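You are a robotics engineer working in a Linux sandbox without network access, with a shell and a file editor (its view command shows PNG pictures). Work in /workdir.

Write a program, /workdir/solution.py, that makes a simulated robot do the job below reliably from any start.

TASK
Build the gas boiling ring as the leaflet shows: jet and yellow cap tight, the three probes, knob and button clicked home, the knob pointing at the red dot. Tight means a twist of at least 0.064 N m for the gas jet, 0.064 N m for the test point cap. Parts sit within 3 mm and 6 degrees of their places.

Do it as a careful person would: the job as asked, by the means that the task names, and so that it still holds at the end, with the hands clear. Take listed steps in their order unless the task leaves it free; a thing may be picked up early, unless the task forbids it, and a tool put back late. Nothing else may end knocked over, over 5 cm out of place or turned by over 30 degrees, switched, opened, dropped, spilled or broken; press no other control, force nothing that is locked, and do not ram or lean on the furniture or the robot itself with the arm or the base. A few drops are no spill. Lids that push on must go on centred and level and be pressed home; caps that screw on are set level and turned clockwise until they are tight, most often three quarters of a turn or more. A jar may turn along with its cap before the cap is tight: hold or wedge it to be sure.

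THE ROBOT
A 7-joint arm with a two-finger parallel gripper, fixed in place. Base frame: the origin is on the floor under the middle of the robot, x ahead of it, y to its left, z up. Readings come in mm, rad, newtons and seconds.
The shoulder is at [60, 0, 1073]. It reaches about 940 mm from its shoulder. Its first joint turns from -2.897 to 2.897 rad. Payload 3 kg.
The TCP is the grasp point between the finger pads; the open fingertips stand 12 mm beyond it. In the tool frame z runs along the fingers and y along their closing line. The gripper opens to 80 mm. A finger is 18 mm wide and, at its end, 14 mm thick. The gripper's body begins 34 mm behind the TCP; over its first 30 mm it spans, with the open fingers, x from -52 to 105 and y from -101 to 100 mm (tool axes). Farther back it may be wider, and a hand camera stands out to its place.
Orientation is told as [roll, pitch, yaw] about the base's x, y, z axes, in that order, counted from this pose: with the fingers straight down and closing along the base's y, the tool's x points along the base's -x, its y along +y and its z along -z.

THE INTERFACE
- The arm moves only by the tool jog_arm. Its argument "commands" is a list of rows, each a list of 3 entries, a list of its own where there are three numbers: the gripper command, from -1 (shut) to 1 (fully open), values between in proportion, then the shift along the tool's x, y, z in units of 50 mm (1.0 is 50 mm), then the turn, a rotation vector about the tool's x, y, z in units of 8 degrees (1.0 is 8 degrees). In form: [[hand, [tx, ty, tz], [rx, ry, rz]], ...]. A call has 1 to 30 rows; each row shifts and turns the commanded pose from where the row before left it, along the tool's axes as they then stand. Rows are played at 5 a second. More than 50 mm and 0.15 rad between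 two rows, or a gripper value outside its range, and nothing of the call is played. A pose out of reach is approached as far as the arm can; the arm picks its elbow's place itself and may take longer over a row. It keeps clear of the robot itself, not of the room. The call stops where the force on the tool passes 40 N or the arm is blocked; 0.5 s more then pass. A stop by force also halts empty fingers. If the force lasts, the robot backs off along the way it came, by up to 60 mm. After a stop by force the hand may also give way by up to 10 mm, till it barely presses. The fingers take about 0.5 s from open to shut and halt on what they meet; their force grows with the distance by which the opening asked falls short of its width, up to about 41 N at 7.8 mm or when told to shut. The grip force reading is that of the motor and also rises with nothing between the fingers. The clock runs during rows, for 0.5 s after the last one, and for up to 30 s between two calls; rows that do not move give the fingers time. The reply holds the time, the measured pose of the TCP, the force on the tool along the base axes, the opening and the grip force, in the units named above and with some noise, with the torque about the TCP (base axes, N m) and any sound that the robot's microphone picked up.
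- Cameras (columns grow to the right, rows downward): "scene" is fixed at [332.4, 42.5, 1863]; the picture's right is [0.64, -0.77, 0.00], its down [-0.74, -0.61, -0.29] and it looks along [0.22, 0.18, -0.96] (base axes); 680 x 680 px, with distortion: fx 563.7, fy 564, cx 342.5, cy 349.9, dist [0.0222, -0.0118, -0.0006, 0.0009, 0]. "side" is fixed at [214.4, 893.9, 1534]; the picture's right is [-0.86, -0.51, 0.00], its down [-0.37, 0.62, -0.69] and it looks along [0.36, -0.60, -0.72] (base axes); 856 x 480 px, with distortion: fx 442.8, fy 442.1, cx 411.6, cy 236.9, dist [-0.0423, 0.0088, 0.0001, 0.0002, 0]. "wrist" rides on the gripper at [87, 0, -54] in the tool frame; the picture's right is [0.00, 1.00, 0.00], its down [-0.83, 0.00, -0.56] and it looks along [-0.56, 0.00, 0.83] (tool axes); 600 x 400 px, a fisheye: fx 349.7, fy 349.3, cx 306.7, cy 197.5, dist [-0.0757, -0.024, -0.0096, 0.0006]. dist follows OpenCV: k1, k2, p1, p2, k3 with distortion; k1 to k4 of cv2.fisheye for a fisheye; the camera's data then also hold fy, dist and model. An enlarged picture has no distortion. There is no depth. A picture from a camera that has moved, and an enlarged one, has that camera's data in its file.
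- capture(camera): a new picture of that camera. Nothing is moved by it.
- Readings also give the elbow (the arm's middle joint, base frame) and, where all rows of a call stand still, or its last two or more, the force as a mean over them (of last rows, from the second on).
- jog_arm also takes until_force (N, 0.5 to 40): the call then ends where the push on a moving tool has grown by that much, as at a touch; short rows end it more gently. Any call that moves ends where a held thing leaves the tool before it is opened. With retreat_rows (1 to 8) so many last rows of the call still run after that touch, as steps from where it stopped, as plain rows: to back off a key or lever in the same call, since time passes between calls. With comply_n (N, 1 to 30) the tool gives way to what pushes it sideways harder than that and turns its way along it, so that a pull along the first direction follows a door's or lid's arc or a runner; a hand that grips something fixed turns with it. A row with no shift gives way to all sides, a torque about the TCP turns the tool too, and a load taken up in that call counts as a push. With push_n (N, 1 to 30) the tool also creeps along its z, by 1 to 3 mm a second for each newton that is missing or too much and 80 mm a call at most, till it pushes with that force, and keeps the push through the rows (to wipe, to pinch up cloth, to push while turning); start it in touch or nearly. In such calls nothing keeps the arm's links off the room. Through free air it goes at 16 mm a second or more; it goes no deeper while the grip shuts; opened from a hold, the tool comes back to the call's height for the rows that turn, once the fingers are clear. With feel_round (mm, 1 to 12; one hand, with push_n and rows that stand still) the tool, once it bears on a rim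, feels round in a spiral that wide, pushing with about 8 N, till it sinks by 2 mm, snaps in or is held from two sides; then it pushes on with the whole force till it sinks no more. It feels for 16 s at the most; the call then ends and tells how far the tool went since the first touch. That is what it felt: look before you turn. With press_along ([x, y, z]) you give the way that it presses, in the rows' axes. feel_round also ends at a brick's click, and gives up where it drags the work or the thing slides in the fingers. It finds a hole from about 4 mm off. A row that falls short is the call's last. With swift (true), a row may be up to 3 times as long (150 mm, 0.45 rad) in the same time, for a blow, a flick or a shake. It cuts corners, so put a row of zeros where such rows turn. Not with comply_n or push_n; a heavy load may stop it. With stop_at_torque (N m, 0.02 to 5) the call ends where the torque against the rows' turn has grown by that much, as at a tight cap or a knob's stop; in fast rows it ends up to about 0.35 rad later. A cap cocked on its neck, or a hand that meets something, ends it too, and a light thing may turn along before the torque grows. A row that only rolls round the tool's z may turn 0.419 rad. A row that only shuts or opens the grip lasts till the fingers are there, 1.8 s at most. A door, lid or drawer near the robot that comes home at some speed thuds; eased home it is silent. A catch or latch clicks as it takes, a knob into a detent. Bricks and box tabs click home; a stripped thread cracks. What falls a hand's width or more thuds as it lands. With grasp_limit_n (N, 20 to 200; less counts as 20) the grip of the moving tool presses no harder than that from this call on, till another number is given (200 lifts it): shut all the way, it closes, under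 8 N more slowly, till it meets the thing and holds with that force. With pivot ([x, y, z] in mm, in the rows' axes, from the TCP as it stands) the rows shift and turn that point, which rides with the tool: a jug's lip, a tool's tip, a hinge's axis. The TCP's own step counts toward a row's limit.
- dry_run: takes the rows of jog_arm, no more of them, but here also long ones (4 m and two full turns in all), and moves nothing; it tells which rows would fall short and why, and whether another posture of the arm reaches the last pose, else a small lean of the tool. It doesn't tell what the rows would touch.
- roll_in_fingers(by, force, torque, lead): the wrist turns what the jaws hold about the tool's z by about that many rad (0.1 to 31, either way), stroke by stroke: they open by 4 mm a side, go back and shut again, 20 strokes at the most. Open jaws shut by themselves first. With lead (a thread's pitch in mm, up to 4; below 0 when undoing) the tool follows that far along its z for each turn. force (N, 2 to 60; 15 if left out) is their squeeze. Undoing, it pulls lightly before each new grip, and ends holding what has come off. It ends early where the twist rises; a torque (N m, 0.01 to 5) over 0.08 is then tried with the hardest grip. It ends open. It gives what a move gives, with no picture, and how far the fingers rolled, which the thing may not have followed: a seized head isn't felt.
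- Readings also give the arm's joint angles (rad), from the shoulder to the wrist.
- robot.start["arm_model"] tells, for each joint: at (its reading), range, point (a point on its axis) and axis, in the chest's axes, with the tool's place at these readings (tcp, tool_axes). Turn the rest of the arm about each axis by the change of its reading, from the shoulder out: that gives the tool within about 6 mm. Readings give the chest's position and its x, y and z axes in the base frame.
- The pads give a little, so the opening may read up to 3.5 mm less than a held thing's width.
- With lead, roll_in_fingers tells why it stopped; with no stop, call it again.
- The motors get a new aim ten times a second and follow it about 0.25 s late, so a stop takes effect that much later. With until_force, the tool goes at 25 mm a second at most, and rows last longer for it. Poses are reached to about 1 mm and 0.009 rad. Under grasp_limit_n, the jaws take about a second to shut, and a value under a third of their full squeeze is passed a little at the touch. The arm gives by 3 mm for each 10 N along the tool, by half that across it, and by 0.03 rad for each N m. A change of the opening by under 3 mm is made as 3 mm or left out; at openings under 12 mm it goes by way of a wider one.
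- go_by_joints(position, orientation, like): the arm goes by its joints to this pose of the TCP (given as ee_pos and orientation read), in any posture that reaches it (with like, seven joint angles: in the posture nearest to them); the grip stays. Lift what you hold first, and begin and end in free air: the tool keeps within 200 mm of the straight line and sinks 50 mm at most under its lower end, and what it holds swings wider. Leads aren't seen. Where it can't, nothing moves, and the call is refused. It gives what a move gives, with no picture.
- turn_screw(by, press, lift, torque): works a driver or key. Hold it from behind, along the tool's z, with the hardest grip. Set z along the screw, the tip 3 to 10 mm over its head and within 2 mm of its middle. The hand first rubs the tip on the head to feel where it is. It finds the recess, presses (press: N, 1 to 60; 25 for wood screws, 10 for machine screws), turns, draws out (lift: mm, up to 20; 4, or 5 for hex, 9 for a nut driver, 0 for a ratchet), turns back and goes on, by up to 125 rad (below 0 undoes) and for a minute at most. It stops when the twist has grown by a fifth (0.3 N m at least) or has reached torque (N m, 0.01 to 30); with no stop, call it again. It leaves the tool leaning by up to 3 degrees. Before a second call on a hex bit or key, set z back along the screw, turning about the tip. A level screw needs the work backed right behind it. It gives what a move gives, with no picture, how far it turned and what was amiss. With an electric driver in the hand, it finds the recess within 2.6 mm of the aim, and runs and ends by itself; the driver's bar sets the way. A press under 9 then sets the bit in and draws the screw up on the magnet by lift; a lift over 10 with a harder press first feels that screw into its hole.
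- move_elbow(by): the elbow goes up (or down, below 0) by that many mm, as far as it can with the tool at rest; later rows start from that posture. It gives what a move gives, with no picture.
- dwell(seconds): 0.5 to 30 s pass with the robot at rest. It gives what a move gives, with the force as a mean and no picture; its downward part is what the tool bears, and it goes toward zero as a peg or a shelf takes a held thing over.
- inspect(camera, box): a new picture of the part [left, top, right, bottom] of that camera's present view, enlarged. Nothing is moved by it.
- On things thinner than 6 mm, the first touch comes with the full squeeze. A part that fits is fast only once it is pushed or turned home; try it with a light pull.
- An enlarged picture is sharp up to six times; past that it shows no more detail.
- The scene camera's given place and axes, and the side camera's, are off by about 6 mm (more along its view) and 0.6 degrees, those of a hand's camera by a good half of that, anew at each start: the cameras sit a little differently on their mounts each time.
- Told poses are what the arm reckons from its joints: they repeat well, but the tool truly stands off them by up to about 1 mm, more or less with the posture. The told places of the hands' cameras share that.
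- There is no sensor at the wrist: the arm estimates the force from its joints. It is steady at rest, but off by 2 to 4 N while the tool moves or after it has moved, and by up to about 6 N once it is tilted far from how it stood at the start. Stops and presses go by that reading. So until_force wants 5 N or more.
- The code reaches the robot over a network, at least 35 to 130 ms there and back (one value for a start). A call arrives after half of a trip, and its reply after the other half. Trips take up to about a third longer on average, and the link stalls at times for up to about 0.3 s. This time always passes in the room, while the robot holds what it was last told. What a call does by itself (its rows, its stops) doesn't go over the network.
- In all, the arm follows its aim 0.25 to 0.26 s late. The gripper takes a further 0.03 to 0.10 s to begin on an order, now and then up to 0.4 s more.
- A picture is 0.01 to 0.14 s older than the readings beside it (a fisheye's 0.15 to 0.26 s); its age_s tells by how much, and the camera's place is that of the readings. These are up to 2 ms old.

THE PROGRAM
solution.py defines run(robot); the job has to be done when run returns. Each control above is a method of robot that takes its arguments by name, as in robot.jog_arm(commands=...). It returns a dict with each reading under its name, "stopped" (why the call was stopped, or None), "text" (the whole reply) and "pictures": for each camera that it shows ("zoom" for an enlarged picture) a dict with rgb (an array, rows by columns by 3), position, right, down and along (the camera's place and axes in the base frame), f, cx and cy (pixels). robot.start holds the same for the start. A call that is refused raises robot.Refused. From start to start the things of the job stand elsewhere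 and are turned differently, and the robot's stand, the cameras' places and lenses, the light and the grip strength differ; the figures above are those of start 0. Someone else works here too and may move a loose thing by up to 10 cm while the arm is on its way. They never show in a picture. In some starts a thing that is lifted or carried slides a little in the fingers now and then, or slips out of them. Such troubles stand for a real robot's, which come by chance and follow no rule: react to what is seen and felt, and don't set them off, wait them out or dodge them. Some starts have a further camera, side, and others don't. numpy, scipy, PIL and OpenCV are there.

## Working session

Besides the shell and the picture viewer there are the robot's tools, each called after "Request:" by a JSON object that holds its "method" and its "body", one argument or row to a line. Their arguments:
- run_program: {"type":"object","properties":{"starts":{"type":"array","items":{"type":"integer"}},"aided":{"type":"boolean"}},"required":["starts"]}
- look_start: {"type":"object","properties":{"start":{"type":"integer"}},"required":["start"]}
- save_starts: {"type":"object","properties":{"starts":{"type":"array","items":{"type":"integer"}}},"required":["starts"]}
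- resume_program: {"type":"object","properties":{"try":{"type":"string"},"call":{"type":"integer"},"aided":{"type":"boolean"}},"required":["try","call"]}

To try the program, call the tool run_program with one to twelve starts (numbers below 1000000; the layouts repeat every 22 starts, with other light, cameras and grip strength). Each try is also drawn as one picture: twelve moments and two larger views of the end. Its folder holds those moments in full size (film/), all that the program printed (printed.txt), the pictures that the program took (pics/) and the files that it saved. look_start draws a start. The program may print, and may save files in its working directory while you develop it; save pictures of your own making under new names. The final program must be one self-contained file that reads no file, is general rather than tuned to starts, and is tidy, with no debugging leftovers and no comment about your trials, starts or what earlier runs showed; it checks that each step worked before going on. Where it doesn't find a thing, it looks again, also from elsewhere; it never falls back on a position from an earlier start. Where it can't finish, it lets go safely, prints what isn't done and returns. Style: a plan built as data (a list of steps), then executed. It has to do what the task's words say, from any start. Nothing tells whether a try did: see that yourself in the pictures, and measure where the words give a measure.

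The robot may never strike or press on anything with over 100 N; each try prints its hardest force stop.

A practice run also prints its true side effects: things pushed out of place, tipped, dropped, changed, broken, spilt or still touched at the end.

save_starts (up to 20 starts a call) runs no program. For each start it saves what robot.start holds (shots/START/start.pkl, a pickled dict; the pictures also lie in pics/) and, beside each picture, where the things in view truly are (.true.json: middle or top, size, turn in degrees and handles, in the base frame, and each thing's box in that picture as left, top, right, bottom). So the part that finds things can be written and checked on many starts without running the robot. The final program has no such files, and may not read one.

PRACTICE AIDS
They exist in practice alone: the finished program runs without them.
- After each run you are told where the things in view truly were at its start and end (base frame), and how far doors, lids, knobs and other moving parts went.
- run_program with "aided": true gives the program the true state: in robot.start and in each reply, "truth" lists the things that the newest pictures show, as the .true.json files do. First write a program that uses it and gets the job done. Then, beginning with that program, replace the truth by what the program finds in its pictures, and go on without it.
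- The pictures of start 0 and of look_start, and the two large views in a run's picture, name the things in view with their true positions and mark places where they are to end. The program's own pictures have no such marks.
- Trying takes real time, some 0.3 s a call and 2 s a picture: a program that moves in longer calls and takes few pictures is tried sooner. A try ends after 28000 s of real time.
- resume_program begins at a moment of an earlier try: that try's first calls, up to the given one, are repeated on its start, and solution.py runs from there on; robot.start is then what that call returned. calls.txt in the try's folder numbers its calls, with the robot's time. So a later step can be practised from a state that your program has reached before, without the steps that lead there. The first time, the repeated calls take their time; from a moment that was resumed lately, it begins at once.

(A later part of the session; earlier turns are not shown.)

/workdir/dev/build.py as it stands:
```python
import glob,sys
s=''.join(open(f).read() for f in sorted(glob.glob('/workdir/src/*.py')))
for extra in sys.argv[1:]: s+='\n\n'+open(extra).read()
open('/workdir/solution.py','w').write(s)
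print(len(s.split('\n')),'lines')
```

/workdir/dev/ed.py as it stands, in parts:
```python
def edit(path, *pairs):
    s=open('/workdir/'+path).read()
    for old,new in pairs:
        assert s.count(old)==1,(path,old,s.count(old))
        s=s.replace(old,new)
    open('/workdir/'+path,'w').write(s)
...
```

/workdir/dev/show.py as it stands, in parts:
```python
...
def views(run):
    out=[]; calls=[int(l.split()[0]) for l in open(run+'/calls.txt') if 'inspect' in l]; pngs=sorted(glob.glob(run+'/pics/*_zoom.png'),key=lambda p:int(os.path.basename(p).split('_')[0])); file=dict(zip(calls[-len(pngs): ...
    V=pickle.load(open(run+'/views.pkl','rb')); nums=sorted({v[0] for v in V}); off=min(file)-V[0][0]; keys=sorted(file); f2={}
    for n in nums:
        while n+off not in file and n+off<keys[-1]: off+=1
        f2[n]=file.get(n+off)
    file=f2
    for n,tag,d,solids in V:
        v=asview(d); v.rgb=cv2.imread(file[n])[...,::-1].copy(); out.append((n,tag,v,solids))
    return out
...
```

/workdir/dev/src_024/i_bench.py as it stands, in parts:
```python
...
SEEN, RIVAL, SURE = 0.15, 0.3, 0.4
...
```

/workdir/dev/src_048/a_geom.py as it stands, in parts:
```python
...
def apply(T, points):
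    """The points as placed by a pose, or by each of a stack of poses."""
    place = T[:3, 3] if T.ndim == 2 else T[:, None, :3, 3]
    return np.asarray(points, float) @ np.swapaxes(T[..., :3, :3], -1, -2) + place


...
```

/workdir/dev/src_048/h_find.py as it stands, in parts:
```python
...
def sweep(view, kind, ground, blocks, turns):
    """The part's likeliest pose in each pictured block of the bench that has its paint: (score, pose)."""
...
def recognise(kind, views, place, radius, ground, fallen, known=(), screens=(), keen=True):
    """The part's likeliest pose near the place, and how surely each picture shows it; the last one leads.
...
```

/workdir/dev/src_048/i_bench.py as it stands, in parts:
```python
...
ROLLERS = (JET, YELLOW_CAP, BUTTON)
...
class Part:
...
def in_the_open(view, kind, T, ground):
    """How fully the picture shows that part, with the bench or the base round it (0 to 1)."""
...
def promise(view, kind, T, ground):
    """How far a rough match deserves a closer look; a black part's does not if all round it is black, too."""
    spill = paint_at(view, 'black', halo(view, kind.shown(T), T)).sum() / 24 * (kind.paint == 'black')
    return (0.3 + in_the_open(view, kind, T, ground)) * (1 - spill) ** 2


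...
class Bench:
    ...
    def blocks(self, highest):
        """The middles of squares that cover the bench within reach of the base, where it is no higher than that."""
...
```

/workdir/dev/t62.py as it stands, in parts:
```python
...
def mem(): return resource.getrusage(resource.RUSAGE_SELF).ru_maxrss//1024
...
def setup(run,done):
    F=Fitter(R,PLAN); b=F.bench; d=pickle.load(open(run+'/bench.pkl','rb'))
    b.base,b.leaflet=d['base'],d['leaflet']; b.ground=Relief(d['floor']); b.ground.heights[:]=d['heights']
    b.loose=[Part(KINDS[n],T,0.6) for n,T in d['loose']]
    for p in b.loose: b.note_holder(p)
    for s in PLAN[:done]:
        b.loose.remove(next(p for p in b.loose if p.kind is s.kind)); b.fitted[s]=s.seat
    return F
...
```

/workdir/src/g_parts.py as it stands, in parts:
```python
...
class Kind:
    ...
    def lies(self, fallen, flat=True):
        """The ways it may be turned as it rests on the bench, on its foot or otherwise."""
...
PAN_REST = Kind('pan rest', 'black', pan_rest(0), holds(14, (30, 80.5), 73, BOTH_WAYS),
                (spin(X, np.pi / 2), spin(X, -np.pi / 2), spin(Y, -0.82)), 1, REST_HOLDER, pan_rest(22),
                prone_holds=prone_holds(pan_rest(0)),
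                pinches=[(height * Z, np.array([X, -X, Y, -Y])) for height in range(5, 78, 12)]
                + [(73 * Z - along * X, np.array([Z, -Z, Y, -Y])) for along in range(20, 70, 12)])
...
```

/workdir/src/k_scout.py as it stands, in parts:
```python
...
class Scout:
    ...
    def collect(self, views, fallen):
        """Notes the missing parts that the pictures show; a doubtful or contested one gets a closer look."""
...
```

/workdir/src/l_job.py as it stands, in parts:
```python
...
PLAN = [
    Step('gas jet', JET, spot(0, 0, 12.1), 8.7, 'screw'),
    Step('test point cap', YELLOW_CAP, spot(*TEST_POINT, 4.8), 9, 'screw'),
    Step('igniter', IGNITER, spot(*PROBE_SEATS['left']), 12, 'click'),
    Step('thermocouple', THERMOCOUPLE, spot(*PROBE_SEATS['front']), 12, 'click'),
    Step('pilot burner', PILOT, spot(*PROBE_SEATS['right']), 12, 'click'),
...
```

```bash
cd /workdir && sed -n 44,194p src/i_bench.py; sed -n 70,88p src/b_fit.py; sed -n 8,43p src/h_find.py; sed -n 140,158p src/h_find.py
```

```text
    """The base's pose near a guess of its middle, and how surely the picture shows it."""
    poses = [spot(*guess, yaw) for yaw in circle(72)]
    found = [fit(BASE, T, [view], [20, 20, 10, 1e-3, 1e-3, 0.1], (10, 6, 4, 2.5, 1.5), count=400)
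             for _, T in search(view, lambda T: BASE, poses, 150, 6)[:4]]
    T, support = max(found, key=lambda pair: pair[1][0])
    return T, support[0]


def calibrate(base, views):
    """The base's pose, and how the hand's camera sits on its mount, from pictures of the base and the fingers."""
    meshes = [BASE] * len(views) + [fingers(round(view.opening, 1)) for view in views]

    def placed(values):
        return base @ pose(values[:3], values[3:6]), pose(values[6:9], values[9:])

    def settled(values, reaches):
        def seen(values):
            T, mount = placed(values)
            return [apply(inverse(trace.view.told @ mount) @ (T if mesh is BASE else trace.view.tool), trace.points)
                    for trace, mesh in zip(traces, meshes)]

        for reach in reaches:
            T, mount = placed(values)
            for view in views:
                view.camera = view.told @ mount
            traces = [Trace(view, BASE, T, reach, 500, hand_screens(view)) for view in views]
            traces += [Trace(view, mesh, view.tool, reach, 150) for view, mesh in zip(views, meshes[len(views):])]
            values = adjust(traces, seen, values, [15, 15, 15, 1e-3, 1e-3, 0.05, 4, 4, 5, 0.008, 0.008, 0.008], reach)
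        return np.array([trace.support(points, 0.5) for trace, points in zip(traces, seen(values))]), values

    rough = settled(np.zeros(12), (12, 8, 5, 3, 2))[1]
    deeper = np.r_[-Z, np.zeros(3), (inverse(views[0].told) @ views[0].tool)[:3, 2], np.zeros(3)]
    supports, values = max((settled(rough + depth * deeper, (2, 1.5, 1, 0.8)) for depth in range(-12, 13, 3)),
                           key=lambda pair: pair[0].sum())
    return *placed(values), supports[:len(views)].min()


def colour_cast(base, views):
    """The hues that the light lends to the bare steel of the base's plate."""
    plate = apply(base, [(x, y, 0) for x in range(-100, 101, 8) for y in range(-150, 101, 8)])
    tones = np.vstack([view.rgb[tuple(pixels[view.inside(pixels)].astype(int).T[::-1])]
                       for view in views for pixels in [view.project(plate)]])
    warm, sunny, light = hues(tones)
    usable = (light > 40) & (light < 240)
    return np.median([warm[usable], sunny[usable]], axis=1) if usable.sum() > 50 else (0, 0)


def find_leaflet(view, front):
    """The leaflet's pose, given a frame at the base's far edge whose y points away from the robot."""
    poses = [front @ spot(x, 70, 0, turn) for x in (-120, 0, 120) for turn in np.radians(np.arange(-36, 37, 3))]
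    found = [fit(LEAFLET, T, [view], [20, 20, 1, 1e-3, 1e-3, 0.1], (10, 6, 4), count=300)
             for _, T in search(view, lambda T: LEAFLET, poses, 90, 5, 'steel')[:6]]
    scores = [support[0] * paint_share(view, LEAFLET, T, 'steel') for T, support in found]
    return found[np.argmax(scores)][0], max(scores)


def from_above(views, masks, height):
    """The masks of the pictures as they fall on a level, on the grid of a height map."""
    for view, mask in zip(views, masks):
        to_camera = inverse(view.camera)
        origin = apply(to_camera, (Relief.CORNER, Relief.CORNER, height))
        lens = np.array([[view.f, 0, view.middle[0]], [0, view.f, view.middle[1]], [0, 0, 1]])
        warp = lens @ np.c_[to_camera[:3, 1::-1] * Relief.CELL, origin]
        yield cv2.warpPerspective(mask, warp, (Relief.COUNT,) * 2, flags=cv2.INTER_LINEAR | cv2.WARP_INVERSE_MAP)


def patches(mask, least):
    """The outlines of the mask's patches of at least that area."""
    mask = cv2.morphologyEx(mask.astype(np.uint8), cv2.MORPH_OPEN, np.ones((3, 3)))
    mask = cv2.morphologyEx(mask, cv2.MORPH_CLOSE, np.ones((17, 17)))
    lines = cv2.findContours(mask, cv2.RETR_EXTERNAL, cv2.CHAIN_APPROX_NONE)[0]
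    return [line for line in lines if cv2.contourArea(line) > least]


def cloth_in(view, floor):
    """1 where the picture shows the bundle of cloth, and far below 0 where it surely shows something else."""
    outline = np.zeros(view.rgb.shape[:2], np.float32)
    scale = view.scale(view.on_plane(view.size / 2, floor))
    lines = patches(paint(view, 'orange') > 0.5, 2500 * scale ** 2)
    if lines:
        cv2.fillConvexPoly(outline, cv2.convexHull(np.vstack(lines)), 1)
    other = np.maximum(paint(view, 'bench'), paint(view, 'clear') - paint(view, 'steel') - paint(view, 'copper'))
    return outline - 10 * (1 - outline) * other


def rectangle(line):
    """The corners of the rectangle whose sides run along the most of an outline."""
    points, found = line[:, 0] - line[:, 0].mean(axis=0), []
    for angle in np.radians(np.arange(0, 90, 0.5)):
        ways = np.array([level(angle + quarter)[:2] for quarter in circle(4)])
        counts = [np.bincount(np.rint(reach[reach > 0.7 * reach.max()]).astype(int)) for reach in ways @ points.T]
        votes = [ndimage.gaussian_filter1d(count.astype(float), 0.8, mode='constant') for count in counts]
        sides = ways * [[np.argmax(vote)] for vote in votes]
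        found.append((sum(map(max, votes)), sides + np.roll(sides, 1, axis=0)))
    return np.rint(max(found, key=lambda pair: pair[0])[1] + line[:, 0].mean(axis=0)).astype(np.int32)


def map_ground(views, floor):
    """The bench's top with its mats and the cloth."""
    ground = Relief(floor)
    green, bench = (sum(from_above(views, [paint(view, name) for view in views], floor + MAT))
                    for name in ('green', 'bench'))
    for line in patches(green > 0.5 * bench + 0.02, 20000 / Relief.CELL ** 2):
        cv2.fillConvexPoly(ground.heights, rectangle(line), floor + MAT)
    masks = [cloth_in(view, floor) for view in views]
    for height in floor + np.arange(10, CLOTH, 10):
        lines = patches(sum(from_above(views, masks, height)) > 0.5, 1000 / Relief.CELL ** 2)
        cv2.fillPoly(ground.heights, sorted(lines, key=cv2.contourArea)[-1:], float(height + 10))
    ground.soft = ground.heights > floor + 2 * MAT
    return ground


def in_the_open(view, kind, T, ground):
    """How fully the picture shows that part, with the bench or the base round it (0 to 1)."""
    middle = apply(T, kind.mesh.middle)
    height = ground.support(middle)
    ring = np.r_[middle[:2], height] + np.array([level(a) for a in circle(24)]) * (kind.mesh.size * 0.55 + 9)
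    around = paint_at(view, 'bench' if height < ground.floor + 30 else 'clear', ring).sum() / 24
    return paint_share(view, kind.mesh, T, 'clear') * ramp(around, 0.1, 0.4)


def promise(view, kind, T, ground):
    """How far a rough match deserves a closer look; a black part's does not if all round it is black, too."""
    spill = paint_at(view, 'black', halo(view, kind.shown(T), T)).sum() / 24 * (kind.paint == 'black')
    return (0.3 + in_the_open(view, kind, T, ground)) * (1 - spill) ** 2


def find_parts(views, ground, blocks, wanted, others, fallen):
    """The wanted kinds' parts in the pictures and their close rivals, the surest first, each in a place of its own."""
    found = []
    for view in views:
        view.known = others
    for kind in sorted(set(wanted), key=lambda kind: -kind.mesh.size):
        screens = [(part.kind.mesh, part.pose) for part in others if part.kind.paint == kind.paint]
        turns = kind.lies(False)[:24 if kind is PAN_REST else 1] + (kind.lies(True)[::2] if fallen else [])
        marks = [(score * promise(view, kind, T, ground), apply(T, kind.mesh.middle), view) for view in views
                 for score, T in sweep(view, kind, ground, blocks, turns)]
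        larger = [part for part in found if part.score > SURE
                  and part.kind.paint == kind.paint and part.kind.mesh.size > 2 * kind.mesh.size]
        tried = []
        for _, place, view in sorted(marks, key=lambda mark: -mark[0]):
            fresh = all(np.linalg.norm(place - other) > 12 for other, seen_in in tried if seen_in is view)
            taken = any(np.linalg.norm((place - part.middle)[:2]) < part.kind.mesh.size / 2 for part in larger)
            if fresh and not taken and len(tried) < 4 * (1 + fallen + wanted.count(kind)):
                tried.append((place, view))
                ways = (False, True) if fallen or kind in ROLLERS else (False,)
                T, scores = recognise(kind, [view], place, 12, ground, ways, screens=screens, keen=fallen)
                found.append(Part(kind, T, scores[0] * in_the_open(view, kind, T, ground)))
        for view in views:
            view.kept = {'paints': view.kept['paints']}
    parts = []

    def grain(self, sigma, colour):
        """Where the picture has edges and which way they face, as vectors at twice their angle."""
        key = 'grain', round(2 * np.log2(max(sigma, 0.7))), colour if colour in VIVID else None
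        if key not in self.kept:
            sigma = 2 ** (key[1] / 2)
            tones = self.smooth(max(0.5 * sigma, 0.7), colour)
            dx, dy = (cv2.Sobel(tones, -1, *order) * max(0.5 * sigma, 1.2) / 3 for order in ((1, 0), (0, 1)))
            power = dot(dx, dx) + dot(dy, dy)
            facing = np.dstack([dot(dx, dx) - dot(dy, dy), 2 * dot(dx, dy)]) / (power + 250)[..., None]
            self.kept[key] = cv2.GaussianBlur(facing, (0, 0), sigma)

    def sample(self, pixels, sigma=1.0, colour=None):
        grid = pixels.astype(np.float32).reshape(len(pixels), -1, 2)
        out = cv2.remap(self.smooth(sigma, colour), grid, None, cv2.INTER_LINEAR, borderMode=cv2.BORDER_REPLICATE)
        return out.reshape(*pixels.shape[:-1], -1)




def hues(rgb):
    """How much redder than green the colours are, how much greener than blue, and how light."""
    rgb = rgb + 6.0
    return np.log(rgb[..., 0] / rgb[..., 1]), np.log(rgb[..., 1] / rgb[..., 2]), rgb.max(axis=-1)


def paint(view, name):
    """How surely each pixel shows that paint (0 to 1); the robot's own fingers show none, nor do known parts."""
    if 'paints' not in view.kept:
        warm, sunny, light = hues(cv2.GaussianBlur(view.rgb.astype(np.float32), (0, 0), 1.0))
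        warm, sunny = (hue - cast * ramp(light, 262, 245) for hue, cast in zip((warm, sunny), view.cast))
        tint = np.hypot(warm, sunny)
        green = ramp(warm, -0.09, -0.16) * ramp(sunny, -0.12, -0.04)
        wood = ramp(warm + sunny, 0.12, 0.22) * ramp(warm, 0.0, 0.05) * ramp(tint, 0.6, 0.45) * ramp(light, 40, 60)
        golden = ramp(warm - 0.55 * sunny, 0.12, 0.0)
        glare = ramp(light, 215, 240) * ramp(sunny - 2.5 * warm, 0.0, 0.12)
        paints = dict(
            green=green, bench=np.maximum(green, wood), clear=np.ones_like(green),
            red=ramp(warm, 0.35, 0.5) * ramp(sunny - 0.3 * warm, 0.15, 0.03),
            yellow=ramp(sunny, 0.65, 0.9) * golden * ramp(light, 35, 55),
            brass=np.maximum(ramp(sunny, 0.33, 0.48) * ramp(sunny, 1.15, 0.9) * golden, glare),
            copper=ramp(warm, 0.2, 0.35) * ramp(sunny, 0.15, 0.3) * ramp(warm - 0.5 * sunny, 0.02, 0.12),
            orange=ramp(warm, 0.4, 0.5) * ramp(sunny, 0.25, 0.35) * ramp(light, 50, 70),
            blue=ramp(warm + sunny, -0.25, -0.45) * ramp(sunny, -0.05, -0.15),
            black=np.maximum(ramp(tint, 0.17, 0.09) * ramp(light, 190, 110), ramp(light, 55, 35)),
            white=ramp(tint, 0.2, 0.11) * ramp(light, 70, 120),
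            steel=ramp(tint, 0.22, 0.1) * ramp(light, 45, 75))
        clear = np.prod([~view.cover(*screen) for screen in hand_screens(view)], axis=0)
        for part in view.known:
            paints[part.kind.paint] = paints[part.kind.paint] * ~view.cover(part.kind.mesh, part.pose)
        view.kept['paints'] = {key: (mask * clear).astype(np.float32) for key, mask in paints.items()}
    return view.kept['paints'][name]


def sweep(view, kind, ground, blocks, turns):
    """The part's likeliest pose in each pictured block of the bench that has its paint: (score, pose)."""
    found = []
    for place in blocks:
        pixel, scale = view.project(place + kind.mesh.middle[2] * Z), view.scale(place)
        if not view.inside(pixel) or scale < 0.5 * view.f / (view.eye - place)[2]:
            continue
        half, colour = (BLOCK + kind.mesh.size) * scale / 2, kind.colour(place[2])
        window = tuple(slice(max(int(at - half), 0), int(at + half)) for at in pixel[::-1])
        if (paint(view, 'bench' if place[2] < ground.floor + 30 else 'clear')[window].mean() > 0.2
                and paint(view, colour)[window].sum() > 0.015 * (kind.mesh.size * scale) ** 2 * kind.share):
            no_holder = kind.holder and ground.under(place, 30) < ground.floor + 1
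            prone = [turn for turn in turns if no_holder and turn[2, 2] < 0.9]
            poses = [resting(kind, turn, place, ground) for turn in prone or turns]
            step = np.clip(kind.mesh.size / 20, 1.5, 3)
            found.append(search(view, kind.shown, poses, BLOCK / 2, step, colour, kind.share)[0])
    return found
```

```bash
cd /workdir && cat > dev/t65.py <<'E'
from t62 import *
from show import views
run='runs/052_start85'; F=setup(run,0); b=F.bench
V=[v for n,tag,v,s in views(run) if tag=='tile'][:5]
import gc; gc.collect(); print(mem(),len(V)); t=time.time()
P=find_parts(V,b.ground,b.blocks(30),[s.kind for s in PLAN],[],False)
print(mem(),f'{time.time()-t:.0f}s',[(p.kind.name[:6],round(p.score,3)) for p in P])
E
sed -i 's/^    for n,tag,d,solids in V:$/    for n,tag,d,solids in V:\n        if os.environ.get("TAG",tag)!=tag: continue/' dev/show.py
cp -r src dev/src_052b; (TAG=tile OMP_NUM_THREADS=1 python dev/t65.py > /tmp/before.txt 2>&1 &) ; sleep 5; python - <<'E'
import sys; sys.path.insert(0,'dev')
from ed import edit, between
s=open('src/i_bench.py').read()
a=s.index("def find_parts("); z=s.index("    parts = []\n",a)
new='''def leads(views, kind, ground, blocks, fallen):
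    """The places at which the pictures roughly show a part of that kind, the likeliest first: (place, picture)."""
    turns = kind.lies(False)[:24 if kind is PAN_REST else 1] + (kind.lies(True)[::2] if fallen else [])
    marks = []
    for view in views:
        marks += [(score * promise(view, kind, T, ground), apply(T, kind.mesh.middle), view)
                  for score, T in sweep(view, kind, ground, blocks, turns)]
        view.slim()
    return [(place, view) for _, place, view in sorted(marks, key=lambda mark: -mark[0])]


def find_parts(views, ground, blocks, wanted, others, fallen):
    """The wanted kinds' parts in the pictures and their close rivals, the surest first, each in a place of its own."""
    found = []
    for view in views:
        view.known = others
    for kind in sorted(set(wanted), key=lambda kind: -kind.mesh.size):
        screens = [(part.kind.mesh, part.pose) for part in others if part.kind.paint == kind.paint]
        larger = [part for part in found if part.score > SURE
                  and part.kind.paint == kind.paint and part.kind.mesh.size > 2 * kind.mesh.size]
        ways = (False, True) if fallen or kind in ROLLERS else (False,)
        places = {view: [] for view in views}
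        for place, view in leads(views, kind, ground, blocks, fallen):
            fresh = all(np.linalg.norm(place - other) > 12 for other in places[view])
            taken = any(np.linalg.norm((place - part.middle)[:2]) < part.kind.mesh.size / 2 for part in larger)
            if fresh and not taken and sum(map(len, places.values())) < 4 * (1 + fallen + wanted.count(kind)):
                places[view].append(place)
        for view in views:
            for place in places[view]:
                T, scores = recognise(kind, [view], place, 12, ground, ways, screens=screens, keen=fallen)
                found.append(Part(kind, T, scores[0] * in_the_open(view, kind, T, ground)))
            view.slim()
'''
open('src/i_bench.py','w').write(s[:a]+new+s[z:])
edit('src/b_fit.py',
('''    def sample(self, pixels''','''    def slim(self):
        """Frees the memory of the blurred copies; they are made again when needed."""
        self.kept = {key: layer for key, layer in self.kept.items() if key == 'paints'}

    def sample(self, pixels'''))
E
TAG=tile OMP_NUM_THREADS=1 python dev/t65.py; cat /tmp/before.txt
```

```text
117 5
273 49s [('burner', np.float64(0.594)), ('pan re', np.float64(0.561)), ('pan re', np.float64(0.538)), ('pan re', np.float64(0.534)), ('spark ', np.float64(0.533)), ('flame ', np.float64(0.532)), ('pan re', np.float64(0.531)), ('spill ', np.float64(0.526)), ('gas je', np.float64(0.49)), ('knob b', np.float64(0.484)), ('test p', np.float64(0.481)), ('pilot ', np.float64(0.475)), ('gas kn', np.float64(0.47)), ('burner', np.float64(0.451)), ('ignite', np.float64(0.365)), ('thermo', np.float64(0.318))]
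117 5
363 47s [('burner', np.float64(0.594)), ('pan re', np.float64(0.561)), ('pan re', np.float64(0.538)), ('pan re', np.float64(0.534)), ('spark ', np.float64(0.533)), ('flame ', np.float64(0.532)), ('pan re', np.float64(0.531)), ('spill ', np.float64(0.526)), ('gas je', np.float64(0.49)), ('knob b', np.float64(0.484)), ('test p', np.float64(0.481)), ('pilot ', np.float64(0.475)), ('gas kn', np.float64(0.47)), ('burner', np.float64(0.451)), ('ignite', np.float64(0.365)), ('thermo', np.float64(0.318))]
```

```bash
cd /workdir && awk 'length>120' src/*.py; OMP_NUM_THREADS=1 timeout 570 python - <<'E' 2>/dev/null
import sys,resource,runpy
sys.argv=['dev/routes.py','0','60']; sys.path.insert(0,'dev')
import subprocess
print(subprocess.run([sys.executable,'dev/routes.py','0','60'],capture_output=True,text=True).stdout)
print(resource.getrusage(resource.RUSAGE_CHILDREN).ru_maxrss//1024,'MB')
E
python dev/build.py dev/trace.py; python -c "import solution"
```

```text
burner body {'ok': 2} 0s
burner cap {'ok': 2} 0s
flame ring {'ok': 4} 5s
gas jet {'ok': 3} 47s
gas knob {'ok': 4} 12s
igniter {'ok': 3, 'FAIL': 1} 23s
knob bezel {'ok': 7} 0s
pan rest {'ok': 24} 36s
pilot burner {'ok': 2} 42s
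spark button {'ok': 3} 19s
spill ring {'ok': 1} 0s
test point cap {'ok': 4} 4s
30 igniter FAIL the hand has no room to  [128. -58. -26.] 167 7s 

317 MB
2520 lines
```

Request:
{"method": "run_program", "body": {
  "starts": [92,93,94,95,96,97,98,99]
}}

```text
start 92: the program ran to its end; ended at 1069 s after 522 calls; force stops 0; side effects: none; picture: runs/054_start92/film.png
truly, at the start (base frame, mm): gas boiling ring middle [611.0, 148.0, 788.0], turned 94.0 degrees; spill ring middle [628.0, 448.0, 757.0], turned -97.0 degrees; burner body middle [524.0, 609.0, 766.0], turned 6.0 degrees; flame ring middle [439.0, 477.0, 757.0], turned 92.0 degrees; burner cap middle [463.0, 396.0, 756.0], turned -96.0 degrees; pan rest middle [682.0, -69.0, 787.0], turned -4.0 degrees; pan rest middle [678.0, -129.0, 787.0], turned -4.0 degrees; pan rest middle [673.0, -189.0, 787.0], turned -4.0 degrees; pan rest middle [669.0, -249.0, 787.0], turned -4.0 degrees; knob bezel middle [532.0, -348.0, 744.0], turned -127.0 degrees; gas jet middle [571.0, -236.0, 758.0], turned -94.0 degrees; igniter middle [580.0, -122.0, 774.0], turned -94.0 degrees; thermocouple middle [575.0, -176.0, 776.0], turned -94.0 degrees; pilot burner middle [584.0, -67.0, 773.0], turned -94.0 degrees; gas knob middle [468.0, -170.0, 762.0], turned -163.0 degrees; spark button middle [536.0, -218.0, 756.0], turned 145.0 degrees
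truly, at the end (base frame, mm): gas boiling ring middle [611.0, 147.0, 788.0], turned 93.0 degrees; spill ring middle [596.0, 146.0, 819.0], turned -91.0 degrees; burner body middle [596.0, 146.0, 832.0], turned -14.0 degrees; flame ring middle [596.0, 146.0, 856.0], turned 43.0 degrees; burner cap middle [596.0, 146.0, 868.0], turned -116.0 degrees; pan rest middle [538.0, 198.0, 849.0], turned 138.0 degrees; pan rest middle [545.0, 88.0, 849.0], turned -132.0 degrees; pan rest middle [654.0, 95.0, 849.0], turned -42.0 degrees; pan rest middle [648.0, 204.0, 849.0], turned 48.0 degrees; knob bezel middle [733.0, 155.0, 814.0], turned 100.0 degrees; gas jet middle [596.0, 147.0, 832.0], turned -12.0 degrees; igniter middle [599.0, 103.0, 837.0], turned -33.0 degrees; thermocouple middle [640.0, 149.0, 838.0], turned -54.0 degrees; pilot burner middle [593.0, 190.0, 835.0], turned 20.0 degrees; gas knob middle [733.0, 155.0, 833.0], turned 93.0 degrees; spark button middle [728.0, 235.0, 822.0], turned -121.0 degrees
The boiling ring is built.

start 93: the program ran to its end; ended at 1192 s after 541 calls; force stops 0; side effects: none; picture: runs/054_start93/film.png
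truly, at the start (base frame, mm): gas boiling ring middle [567.0, 293.0, 788.0], turned -93.0 degrees; spill ring middle [596.0, 628.0, 757.0], turned 76.0 degrees; burner body middle [376.0, 668.0, 767.0], turned -178.0 degrees; flame ring middle [436.0, 564.0, 757.0], turned 85.0 degrees; burner cap middle [378.0, 478.0, 752.0], turned -65.0 degrees; pan rest middle [638.0, 75.0, 787.0], turned 0.0 degrees; pan rest middle [638.0, 15.0, 787.0], turned 0.0 degrees; pan rest middle [638.0, -45.0, 787.0], turned 0.0 degrees; pan rest middle [638.0, -105.0, 787.0], turned 0.0 degrees; knob bezel middle [467.0, -181.0, 744.0], turned 8.0 degrees; gas jet middle [645.0, -191.0, 747.0], turned -37.0 degrees; igniter middle [540.0, 15.0, 774.0], turned -90.0 degrees; thermocouple middle [540.0, -40.0, 776.0], turned -90.0 degrees; pilot burner middle [540.0, 70.0, 773.0], turned -90.0 degrees; gas knob middle [384.0, -44.0, 761.0], turned -67.0 degrees; spark button middle [485.0, -65.0, 756.0], turned -90.0 degrees
truly, at the end (base frame, mm): gas boiling ring middle [567.0, 293.0, 788.0], turned -93.0 degrees; spill ring middle [583.0, 292.0, 819.0], turned -156.0 degrees; burner body middle [582.0, 292.0, 832.0], turned 43.0 degrees; flame ring middle [582.0, 292.0, 856.0], turned 84.0 degrees; burner cap middle [582.0, 292.0, 868.0], turned -171.0 degrees; pan rest middle [633.0, 235.0, 849.0], turned -48.0 degrees; pan rest middle [639.0, 344.0, 849.0], turned 42.0 degrees; pan rest middle [530.0, 350.0, 849.0], turned 132.0 degrees; pan rest middle [524.0, 240.0, 849.0], turned -138.0 degrees; knob bezel middle [445.0, 299.0, 814.0], turned -74.0 degrees; gas jet middle [582.0, 292.0, 832.0], turned 12.0 degrees; igniter middle [584.0, 336.0, 837.0], turned 178.0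 degrees; thermocouple middle [538.0, 295.0, 838.0], turned 24.0 degrees; pilot burner middle [579.0, 248.0, 835.0], turned 24.0 degrees; gas knob middle [445.0, 300.0, 833.0], turned -94.0 degrees; spark button middle [440.0, 220.0, 822.0], turned -4.0 degrees
The boiling ring is built.

start 94: the program ran to its end; ended at 1126 s after 527 calls; force stops 0; side effects: none; picture: runs/054_start94/film.png
truly, at the start (base frame, mm): gas boiling ring middle [578.0, 347.0, 788.0], turned -86.0 degrees; spill ring middle [605.0, 603.0, 757.0], turned -82.0 degrees; burner body middle [376.0, 649.0, 762.0], turned 80.0 degrees; flame ring middle [453.0, 643.0, 757.0], turned -94.0 degrees; burner cap middle [409.0, 535.0, 756.0], turned 110.0 degrees; pan rest middle [650.0, 115.0, 787.0], turned -9.0 degrees; pan rest middle [640.0, 56.0, 787.0], turned -9.0 degrees; pan rest middle [631.0, -3.0, 787.0], turned -9.0 degrees; pan rest middle [621.0, -62.0, 787.0], turned -9.0 degrees; knob bezel middle [442.0, 119.0, 752.0], turned 66.0 degrees; gas jet middle [520.0, -148.0, 747.0], turned -115.0 degrees; igniter middle [543.0, 72.0, 774.0], turned -99.0 degrees; thermocouple middle [534.0, 17.0, 776.0], turned -99.0 degrees; pilot burner middle [552.0, 126.0, 773.0], turned -99.0 degrees; gas knob middle [379.0, 43.0, 760.0], turned -120.0 degrees; spark button middle [476.0, 1.0, 756.0], turned -99.0 degrees
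truly, at the end (base frame, mm): gas boiling ring middle [578.0, 347.0, 788.0], turned -86.0 degrees; spill ring middle [593.0, 349.0, 819.0], turned 143.0 degrees; burner body middle [593.0, 349.0, 832.0], turned 128.0 degrees; flame ring middle [592.0, 349.0, 856.0], turned -95.0 degrees; burner cap middle [593.0, 350.0, 868.0], turned 121.0 degrees; pan rest middle [651.0, 297.0, 849.0], turned -41.0 degrees; pan rest middle [643.0, 407.0, 849.0], turned 49.0 degrees; pan rest middle [534.0, 399.0, 849.0], turned 139.0 degrees; pan rest middle [542.0, 290.0, 849.0], turned -131.0 degrees; knob bezel middle [456.0, 339.0, 814.0], turned 6.0 degrees; gas jet middle [593.0, 348.0, 832.0], turned 19.0 degrees; igniter middle [590.0, 392.0, 837.0], turned -180.0 degrees; thermocouple middle [549.0, 345.0, 838.0], turned -160.0 degrees; pilot burner middle [596.0, 304.0, 835.0], turned 31.0 degrees; gas knob middle [456.0, 338.0, 833.0], turned -87.0 degrees; spark button middle [462.0, 258.0, 822.0], turned 6.0 degrees
The boiling ring is built.

start 95: the program ran to its end; ended at 1084 s after 538 calls; force stops 1, the hardest at 40 N; side effects: none; picture: runs/054_start95/film.png
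truly, at the start (base frame, mm): gas boiling ring middle [587.0, -243.0, 788.0], turned -139.0 degrees; spill ring middle [864.0, -57.0, 757.0], turned -137.0 degrees; burner body middle [788.0, 163.0, 767.0], turned 35.0 degrees; flame ring middle [712.0, 78.0, 757.0], turned 15.0 degrees; burner cap middle [619.0, -7.0, 756.0], turned -178.0 degrees; pan rest middle [527.0, -473.0, 787.0], turned -42.0 degrees; pan rest middle [486.0, -517.0, 787.0], turned -42.0 degrees; pan rest middle [446.0, -562.0, 787.0], turned -42.0 degrees; pan rest middle [406.0, -606.0, 787.0], turned -42.0 degrees; knob bezel middle [391.0, -328.0, 752.0], turned -149.0 degrees; gas jet middle [295.0, -549.0, 755.0], turned -11.0 degrees; igniter middle [414.0, -451.0, 774.0], turned -132.0 degrees; thermocouple middle [377.0, -492.0, 776.0], turned -132.0 degrees; pilot burner middle [451.0, -410.0, 773.0], turned -132.0 degrees; gas knob middle [285.0, -428.0, 762.0], turned 103.0 degrees; spark button middle [312.0, -483.0, 756.0], turned 85.0 degrees
truly, at the end (base frame, mm): gas boiling ring middle [586.0, -243.0, 788.0], turned -139.0 degrees; spill ring middle [596.0, -254.0, 819.0], turned -31.0 degrees; burner body middle [596.0, -255.0, 832.0], turned -58.0 degrees; flame ring middle [596.0, -254.0, 856.0], turned -50.0 degrees; burner cap middle [596.0, -255.0, 868.0], turned -100.0 degrees; pan rest middle [590.0, -332.0, 849.0], turned -94.0 degrees; pan rest middle [673.0, -261.0, 849.0], turned -4.0 degrees; pan rest middle [601.0, -177.0, 849.0], turned 86.0 degrees; pan rest middle [519.0, -249.0, 849.0], turned 176.0 degrees; knob bezel middle [506.0, -151.0, 814.0], turned 138.0 degrees; gas jet middle [596.0, -255.0, 832.0], turned 171.0 degrees; igniter middle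 [629.0, -226.0, 837.0], turned -79.0 degrees; thermocouple middle [567.0, -221.0, 838.0], turned -72.0 degrees; pilot burner middle [563.0, -283.0, 835.0], turned -37.0 degrees; gas knob middle [507.0, -151.0, 833.0], turned -139.0 degrees; spark button middle [446.0, -203.0, 822.0], turned -13.0 degrees
The boiling ring is built.

start 96: the program ran to its end; ended at 1390 s after 600 calls; force stops 0; side effects: none; picture: runs/054_start96/film.png
truly, at the start (base frame, mm): gas boiling ring middle [365.0, 560.0, 788.0], turned -52.0 degrees; spill ring middle [177.0, 788.0, 757.0], turned 46.0 degrees; burner body middle [-92.0, 806.0, 762.0], turned -168.0 degrees; flame ring middle [71.0, 700.0, 757.0], turned -45.0 degrees; burner cap middle [124.0, 597.0, 756.0], turned -9.0 degrees; pan rest middle [587.0, 497.0, 787.0], turned 44.0 degrees; pan rest middle [629.0, 454.0, 787.0], turned 44.0 degrees; pan rest middle [671.0, 411.0, 787.0], turned 44.0 degrees; pan rest middle [713.0, 368.0, 787.0], turned 44.0 degrees; knob bezel middle [593.0, 121.0, 744.0], turned 57.0 degrees; gas jet middle [730.0, 314.0, 749.0], turned 55.0 degrees; igniter middle [558.0, 386.0, 774.0], turned -46.0 degrees; thermocouple middle [597.0, 346.0, 776.0], turned -46.0 degrees; pilot burner middle [520.0, 425.0, 773.0], turned -46.0 degrees; gas knob middle [510.0, 268.0, 762.0], turned 0.0 degrees; spark button middle [575.0, 290.0, 756.0], turned -46.0 degrees
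truly, at the end (base frame, mm): gas boiling ring middle [364.0, 559.0, 788.0], turned -52.0 degrees; spill ring middle [375.0, 568.0, 819.0], turned 168.0 degrees; burner body middle [375.0, 568.0, 832.0], turned -162.0 degrees; flame ring middle [374.0, 568.0, 856.0], turned -52.0 degrees; burner cap middle [374.0, 568.0, 868.0], turned -35.0 degrees; pan rest middle [453.0, 560.0, 849.0], turned -7.0 degrees; pan rest middle [385.0, 646.0, 849.0], turned 83.0 degrees; pan rest middle [299.0, 578.0, 849.0], turned 173.0 degrees; pan rest middle [366.0, 492.0, 849.0], turned -97.0 degrees; knob bezel middle [267.0, 485.0, 814.0], turned 110.0 degrees; igniter middle [348.0, 603.0, 837.0], turned 2.0 degrees; thermocouple middle [341.0, 542.0, 838.0], turned -3.0 degrees; pilot burner middle [403.0, 534.0, 835.0], turned 41.0 degrees; gas knob middle [268.0, 484.0, 833.0], turned -53.0 degrees; spark button middle [317.0, 421.0, 822.0], turned -78.0 degrees; test point cap middle [218.0, 547.0, 823.0], turned 89.0 degrees
gas jet: the fingers shut on 0.0 mm, not on the gas jet
The boiling ring is built.

start 97: the program ran to its end; ended at 1511 s after 649 calls; force stops 0; side effects: none; picture: runs/054_start97/film.png
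truly, at the start (base frame, mm): gas boiling ring middle [519.0, 268.0, 788.0], turned 89.0 degrees; spill ring middle [597.0, 551.0, 757.0], turned -92.0 degrees; burner body middle [448.0, 752.0, 762.0], turned 94.0 degrees; flame ring middle [415.0, 551.0, 757.0], turned -63.0 degrees; burner cap middle [375.0, 461.0, 752.0], turned 85.0 degrees; pan rest middle [670.0, 36.0, 787.0], turned -6.0 degrees; pan rest middle [664.0, -24.0, 787.0], turned -6.0 degrees; pan rest middle [658.0, -83.0, 787.0], turned -6.0 degrees; pan rest middle [652.0, -143.0, 787.0], turned -6.0 degrees; knob bezel middle [518.0, 79.0, 752.0], turned -68.0 degrees; gas jet middle [403.0, -208.0, 747.0], turned -112.0 degrees; igniter middle [566.0, -14.0, 774.0], turned -96.0 degrees; thermocouple middle [561.0, -68.0, 776.0], turned -96.0 degrees; pilot burner middle [572.0, 41.0, 773.0], turned -96.0 degrees; gas knob middle [413.0, 45.0, 760.0], turned -53.0 degrees; spark button middle [503.0, -88.0, 756.0], turned -96.0 degrees
truly, at the end (base frame, mm): gas boiling ring middle [519.0, 268.0, 788.0], turned 89.0 degrees; spill ring middle [504.0, 269.0, 819.0], turned -100.0 degrees; burner body middle [504.0, 268.0, 832.0], turned 156.0 degrees; flame ring middle [504.0, 269.0, 856.0], turned 156.0 degrees; burner cap middle [503.0, 269.0, 868.0], turned -19.0 degrees; pan rest middle [451.0, 324.0, 849.0], turned 134.0 degrees; pan rest middle [448.0, 215.0, 849.0], turned -136.0 degrees; pan rest middle [558.0, 212.0, 849.0], turned -46.0 degrees; pan rest middle [560.0, 322.0, 849.0], turned 44.0 degrees; knob bezel middle [641.0, 265.0, 814.0], turned 30.0 degrees; gas jet middle [504.0, 268.0, 832.0], turned 136.0 degrees; igniter middle [503.0, 224.0, 837.0], turned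 -174.0 degrees; thermocouple middle [548.0, 267.0, 838.0], turned -13.0 degrees; pilot burner middle [505.0, 312.0, 835.0], turned 20.0 degrees; gas knob middle [641.0, 265.0, 833.0], turned 89.0 degrees; spark button middle [643.0, 345.0, 822.0], turned -21.0 degrees
gas jet: the gas jet is not seen in the fingers
gas jet: the fingers shut on 0.0 mm, not on the gas jet
gas jet: the arm was stopped: stopped in row 30: the held thing left the tool; the commanded pose is now the measured one
burner body: the burner body is no longer where it was seen
The boiling ring is built.

start 98: the program ran to its end; ended at 1531 s after 654 calls; force stops 0; side effects: none; picture: runs/054_start98/film.png
truly, at the start (base frame, mm): gas boiling ring middle [560.0, 230.0, 788.0], turned -92.0 degrees; spill ring middle [597.0, 545.0, 757.0], turned -90.0 degrees; burner body middle [497.0, 773.0, 762.0], turned 17.0 degrees; flame ring middle [424.0, 533.0, 757.0], turned 50.0 degrees; burner cap middle [416.0, 408.0, 754.0], turned -158.0 degrees; pan rest middle [668.0, 17.0, 787.0], turned -4.0 degrees; pan rest middle [664.0, -42.0, 787.0], turned -4.0 degrees; pan rest middle [659.0, -102.0, 787.0], turned -4.0 degrees; pan rest middle [655.0, -162.0, 787.0], turned -4.0 degrees; knob bezel middle [461.0, 40.0, 752.0], turned -13.0 degrees; gas jet middle [536.0, -165.0, 755.0], turned 84.0 degrees; igniter middle [566.0, -35.0, 774.0], turned -94.0 degrees; thermocouple middle [561.0, -90.0, 776.0], turned -94.0 degrees; pilot burner middle [570.0, 20.0, 773.0], turned -94.0 degrees; gas knob middle [398.0, -35.0, 758.0], turned 95.0 degrees; spark button middle [505.0, -111.0, 756.0], turned -94.0 degrees
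truly, at the end (base frame, mm): gas boiling ring middle [560.0, 230.0, 788.0], turned -92.0 degrees; spill ring middle [576.0, 229.0, 819.0], turned 12.0 degrees; burner body middle [575.0, 229.0, 832.0], turned -65.0 degrees; flame ring middle [575.0, 230.0, 856.0], turned -88.0 degrees; burner cap middle [575.0, 229.0, 868.0], turned -175.0 degrees; pan rest middle [627.0, 173.0, 849.0], turned -47.0 degrees; pan rest middle [632.0, 282.0, 849.0], turned 43.0 degrees; pan rest middle [523.0, 287.0, 849.0], turned 133.0 degrees; pan rest middle [518.0, 177.0, 849.0], turned -137.0 degrees; knob bezel middle [438.0, 236.0, 814.0], turned -76.0 degrees; gas jet middle [575.0, 229.0, 832.0], turned -167.0 degrees; igniter middle [577.0, 273.0, 837.0], turned 175.0 degrees; thermocouple middle [531.0, 231.0, 838.0], turned -179.0 degrees; pilot burner middle [573.0, 186.0, 835.0], turned 6.0 degrees; gas knob middle [438.0, 235.0, 833.0], turned -91.0 degrees; spark button middle [435.0, 155.0, 822.0], turned -119.0 degrees
burner body: the arm was stopped: stopped in row 4: the held thing left the tool; the commanded pose is now the measured one
burner body: the hand has no room to take the burner body
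burner body: the hand has no room to take the burner body
burner body: the hand has no room to take the burner body
burner body: the hand has no room to take the burner body
burner body: the hand has no room to take the burner body
burner body: the hand has no room to take the burner body
burner body: the hand has no room to take the burner body
pan rest 2: the arm was stopped: stopped in row 4: the held thing left the tool; the commanded pose is now the measured one
The boiling ring is built.

start 99: the program ran to its end; ended at 1227 s after 569 calls; force stops 0; side effects: none; picture: runs/054_start99/film.png
truly, at the start (base frame, mm): gas boiling ring middle [669.0, 240.0, 788.0], turned -90.0 degrees; spill ring middle [703.0, 563.0, 757.0], turned -22.0 degrees; burner body middle [505.0, 724.0, 762.0], turned 101.0 degrees; flame ring middle [485.0, 557.0, 754.0], turned 120.0 degrees; burner cap middle [486.0, 451.0, 749.0], turned -136.0 degrees; pan rest middle [746.0, 39.0, 787.0], turned 3.0 degrees; pan rest middle [750.0, -21.0, 787.0], turned 3.0 degrees; pan rest middle [753.0, -81.0, 787.0], turned 3.0 degrees; pan rest middle [757.0, -141.0, 787.0], turned 3.0 degrees; knob bezel middle [492.0, -133.0, 749.0], turned 174.0 degrees; gas jet middle [694.0, -175.0, 755.0], turned 29.0 degrees; igniter middle [651.0, -27.0, 774.0], turned -87.0 degrees; thermocouple middle [655.0, -82.0, 776.0], turned -87.0 degrees; pilot burner middle [648.0, 28.0, 773.0], turned -87.0 degrees; gas knob middle [544.0, -48.0, 762.0], turned 44.0 degrees; spark button middle [647.0, -119.0, 756.0], turned -3.0 degrees
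truly, at the end (base frame, mm): gas boiling ring middle [669.0, 240.0, 788.0], turned -90.0 degrees; spill ring middle [685.0, 239.0, 819.0], turned 86.0 degrees; burner body middle [684.0, 240.0, 832.0], turned 171.0 degrees; flame ring middle [685.0, 240.0, 856.0], turned 179.0 degrees; burner cap middle [685.0, 240.0, 868.0], turned -138.0 degrees; pan rest middle [738.0, 185.0, 849.0], turned -45.0 degrees; pan rest middle [739.0, 294.0, 849.0], turned 45.0 degrees; pan rest middle [629.0, 295.0, 849.0], turned 135.0 degrees; pan rest middle [628.0, 186.0, 849.0], turned -135.0 degrees; knob bezel middle [547.0, 241.0, 814.0], turned 171.0 degrees; gas jet middle [684.0, 240.0, 832.0], turned 139.0 degrees; igniter middle [684.0, 284.0, 837.0], turned 179.0 degrees; thermocouple middle [640.0, 240.0, 838.0], turned -163.0 degrees; pilot burner middle [684.0, 196.0, 835.0], turned 3.0 degrees; gas knob middle [547.0, 241.0, 833.0], turned -91.0 degrees; spark button middle [546.0, 161.0, 822.0], turned -2.0 degrees
thermocouple: the arm was stopped: stopped in row 5: the held thing left the tool; the commanded pose is now the measured one
The boiling ring is built.
```

```bash
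cd /workdir && ls runs | tail -12 && wc -l src/*.py && cat runs/054_start98/printed.txt | head -80
```

```text
052_start89
052_start90
052_start91
053_start84
054_start92
054_start93
054_start94
054_start95
054_start96
054_start97
054_start98
054_start99
   222 src/a_geom.py
   168 src/b_fit.py
    51 src/c_shapes.py
   135 src/d_arm.py
    86 src/e_relief.py
    50 src/f_eyes.py
   216 src/g_parts.py
   255 src/h_find.py
   297 src/i_bench.py
   296 src/j_hand.py
   216 src/k_scout.py
   415 src/l_job.py
  2407 total
burner body: the arm was stopped: stopped in row 4: the held thing left the tool; the commanded pose is now the measured one
burner body: the hand has no room to take the burner body
burner body: the hand has no room to take the burner body
burner body: the hand has no room to take the burner body
burner body: the hand has no room to take the burner body
burner body: the hand has no room to take the burner body
burner body: the hand has no room to take the burner body
burner body: the hand has no room to take the burner body
pan rest 2: the arm was stopped: stopped in row 4: the held thing left the tool; the commanded pose is now the measured one
The boiling ring is built.
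```

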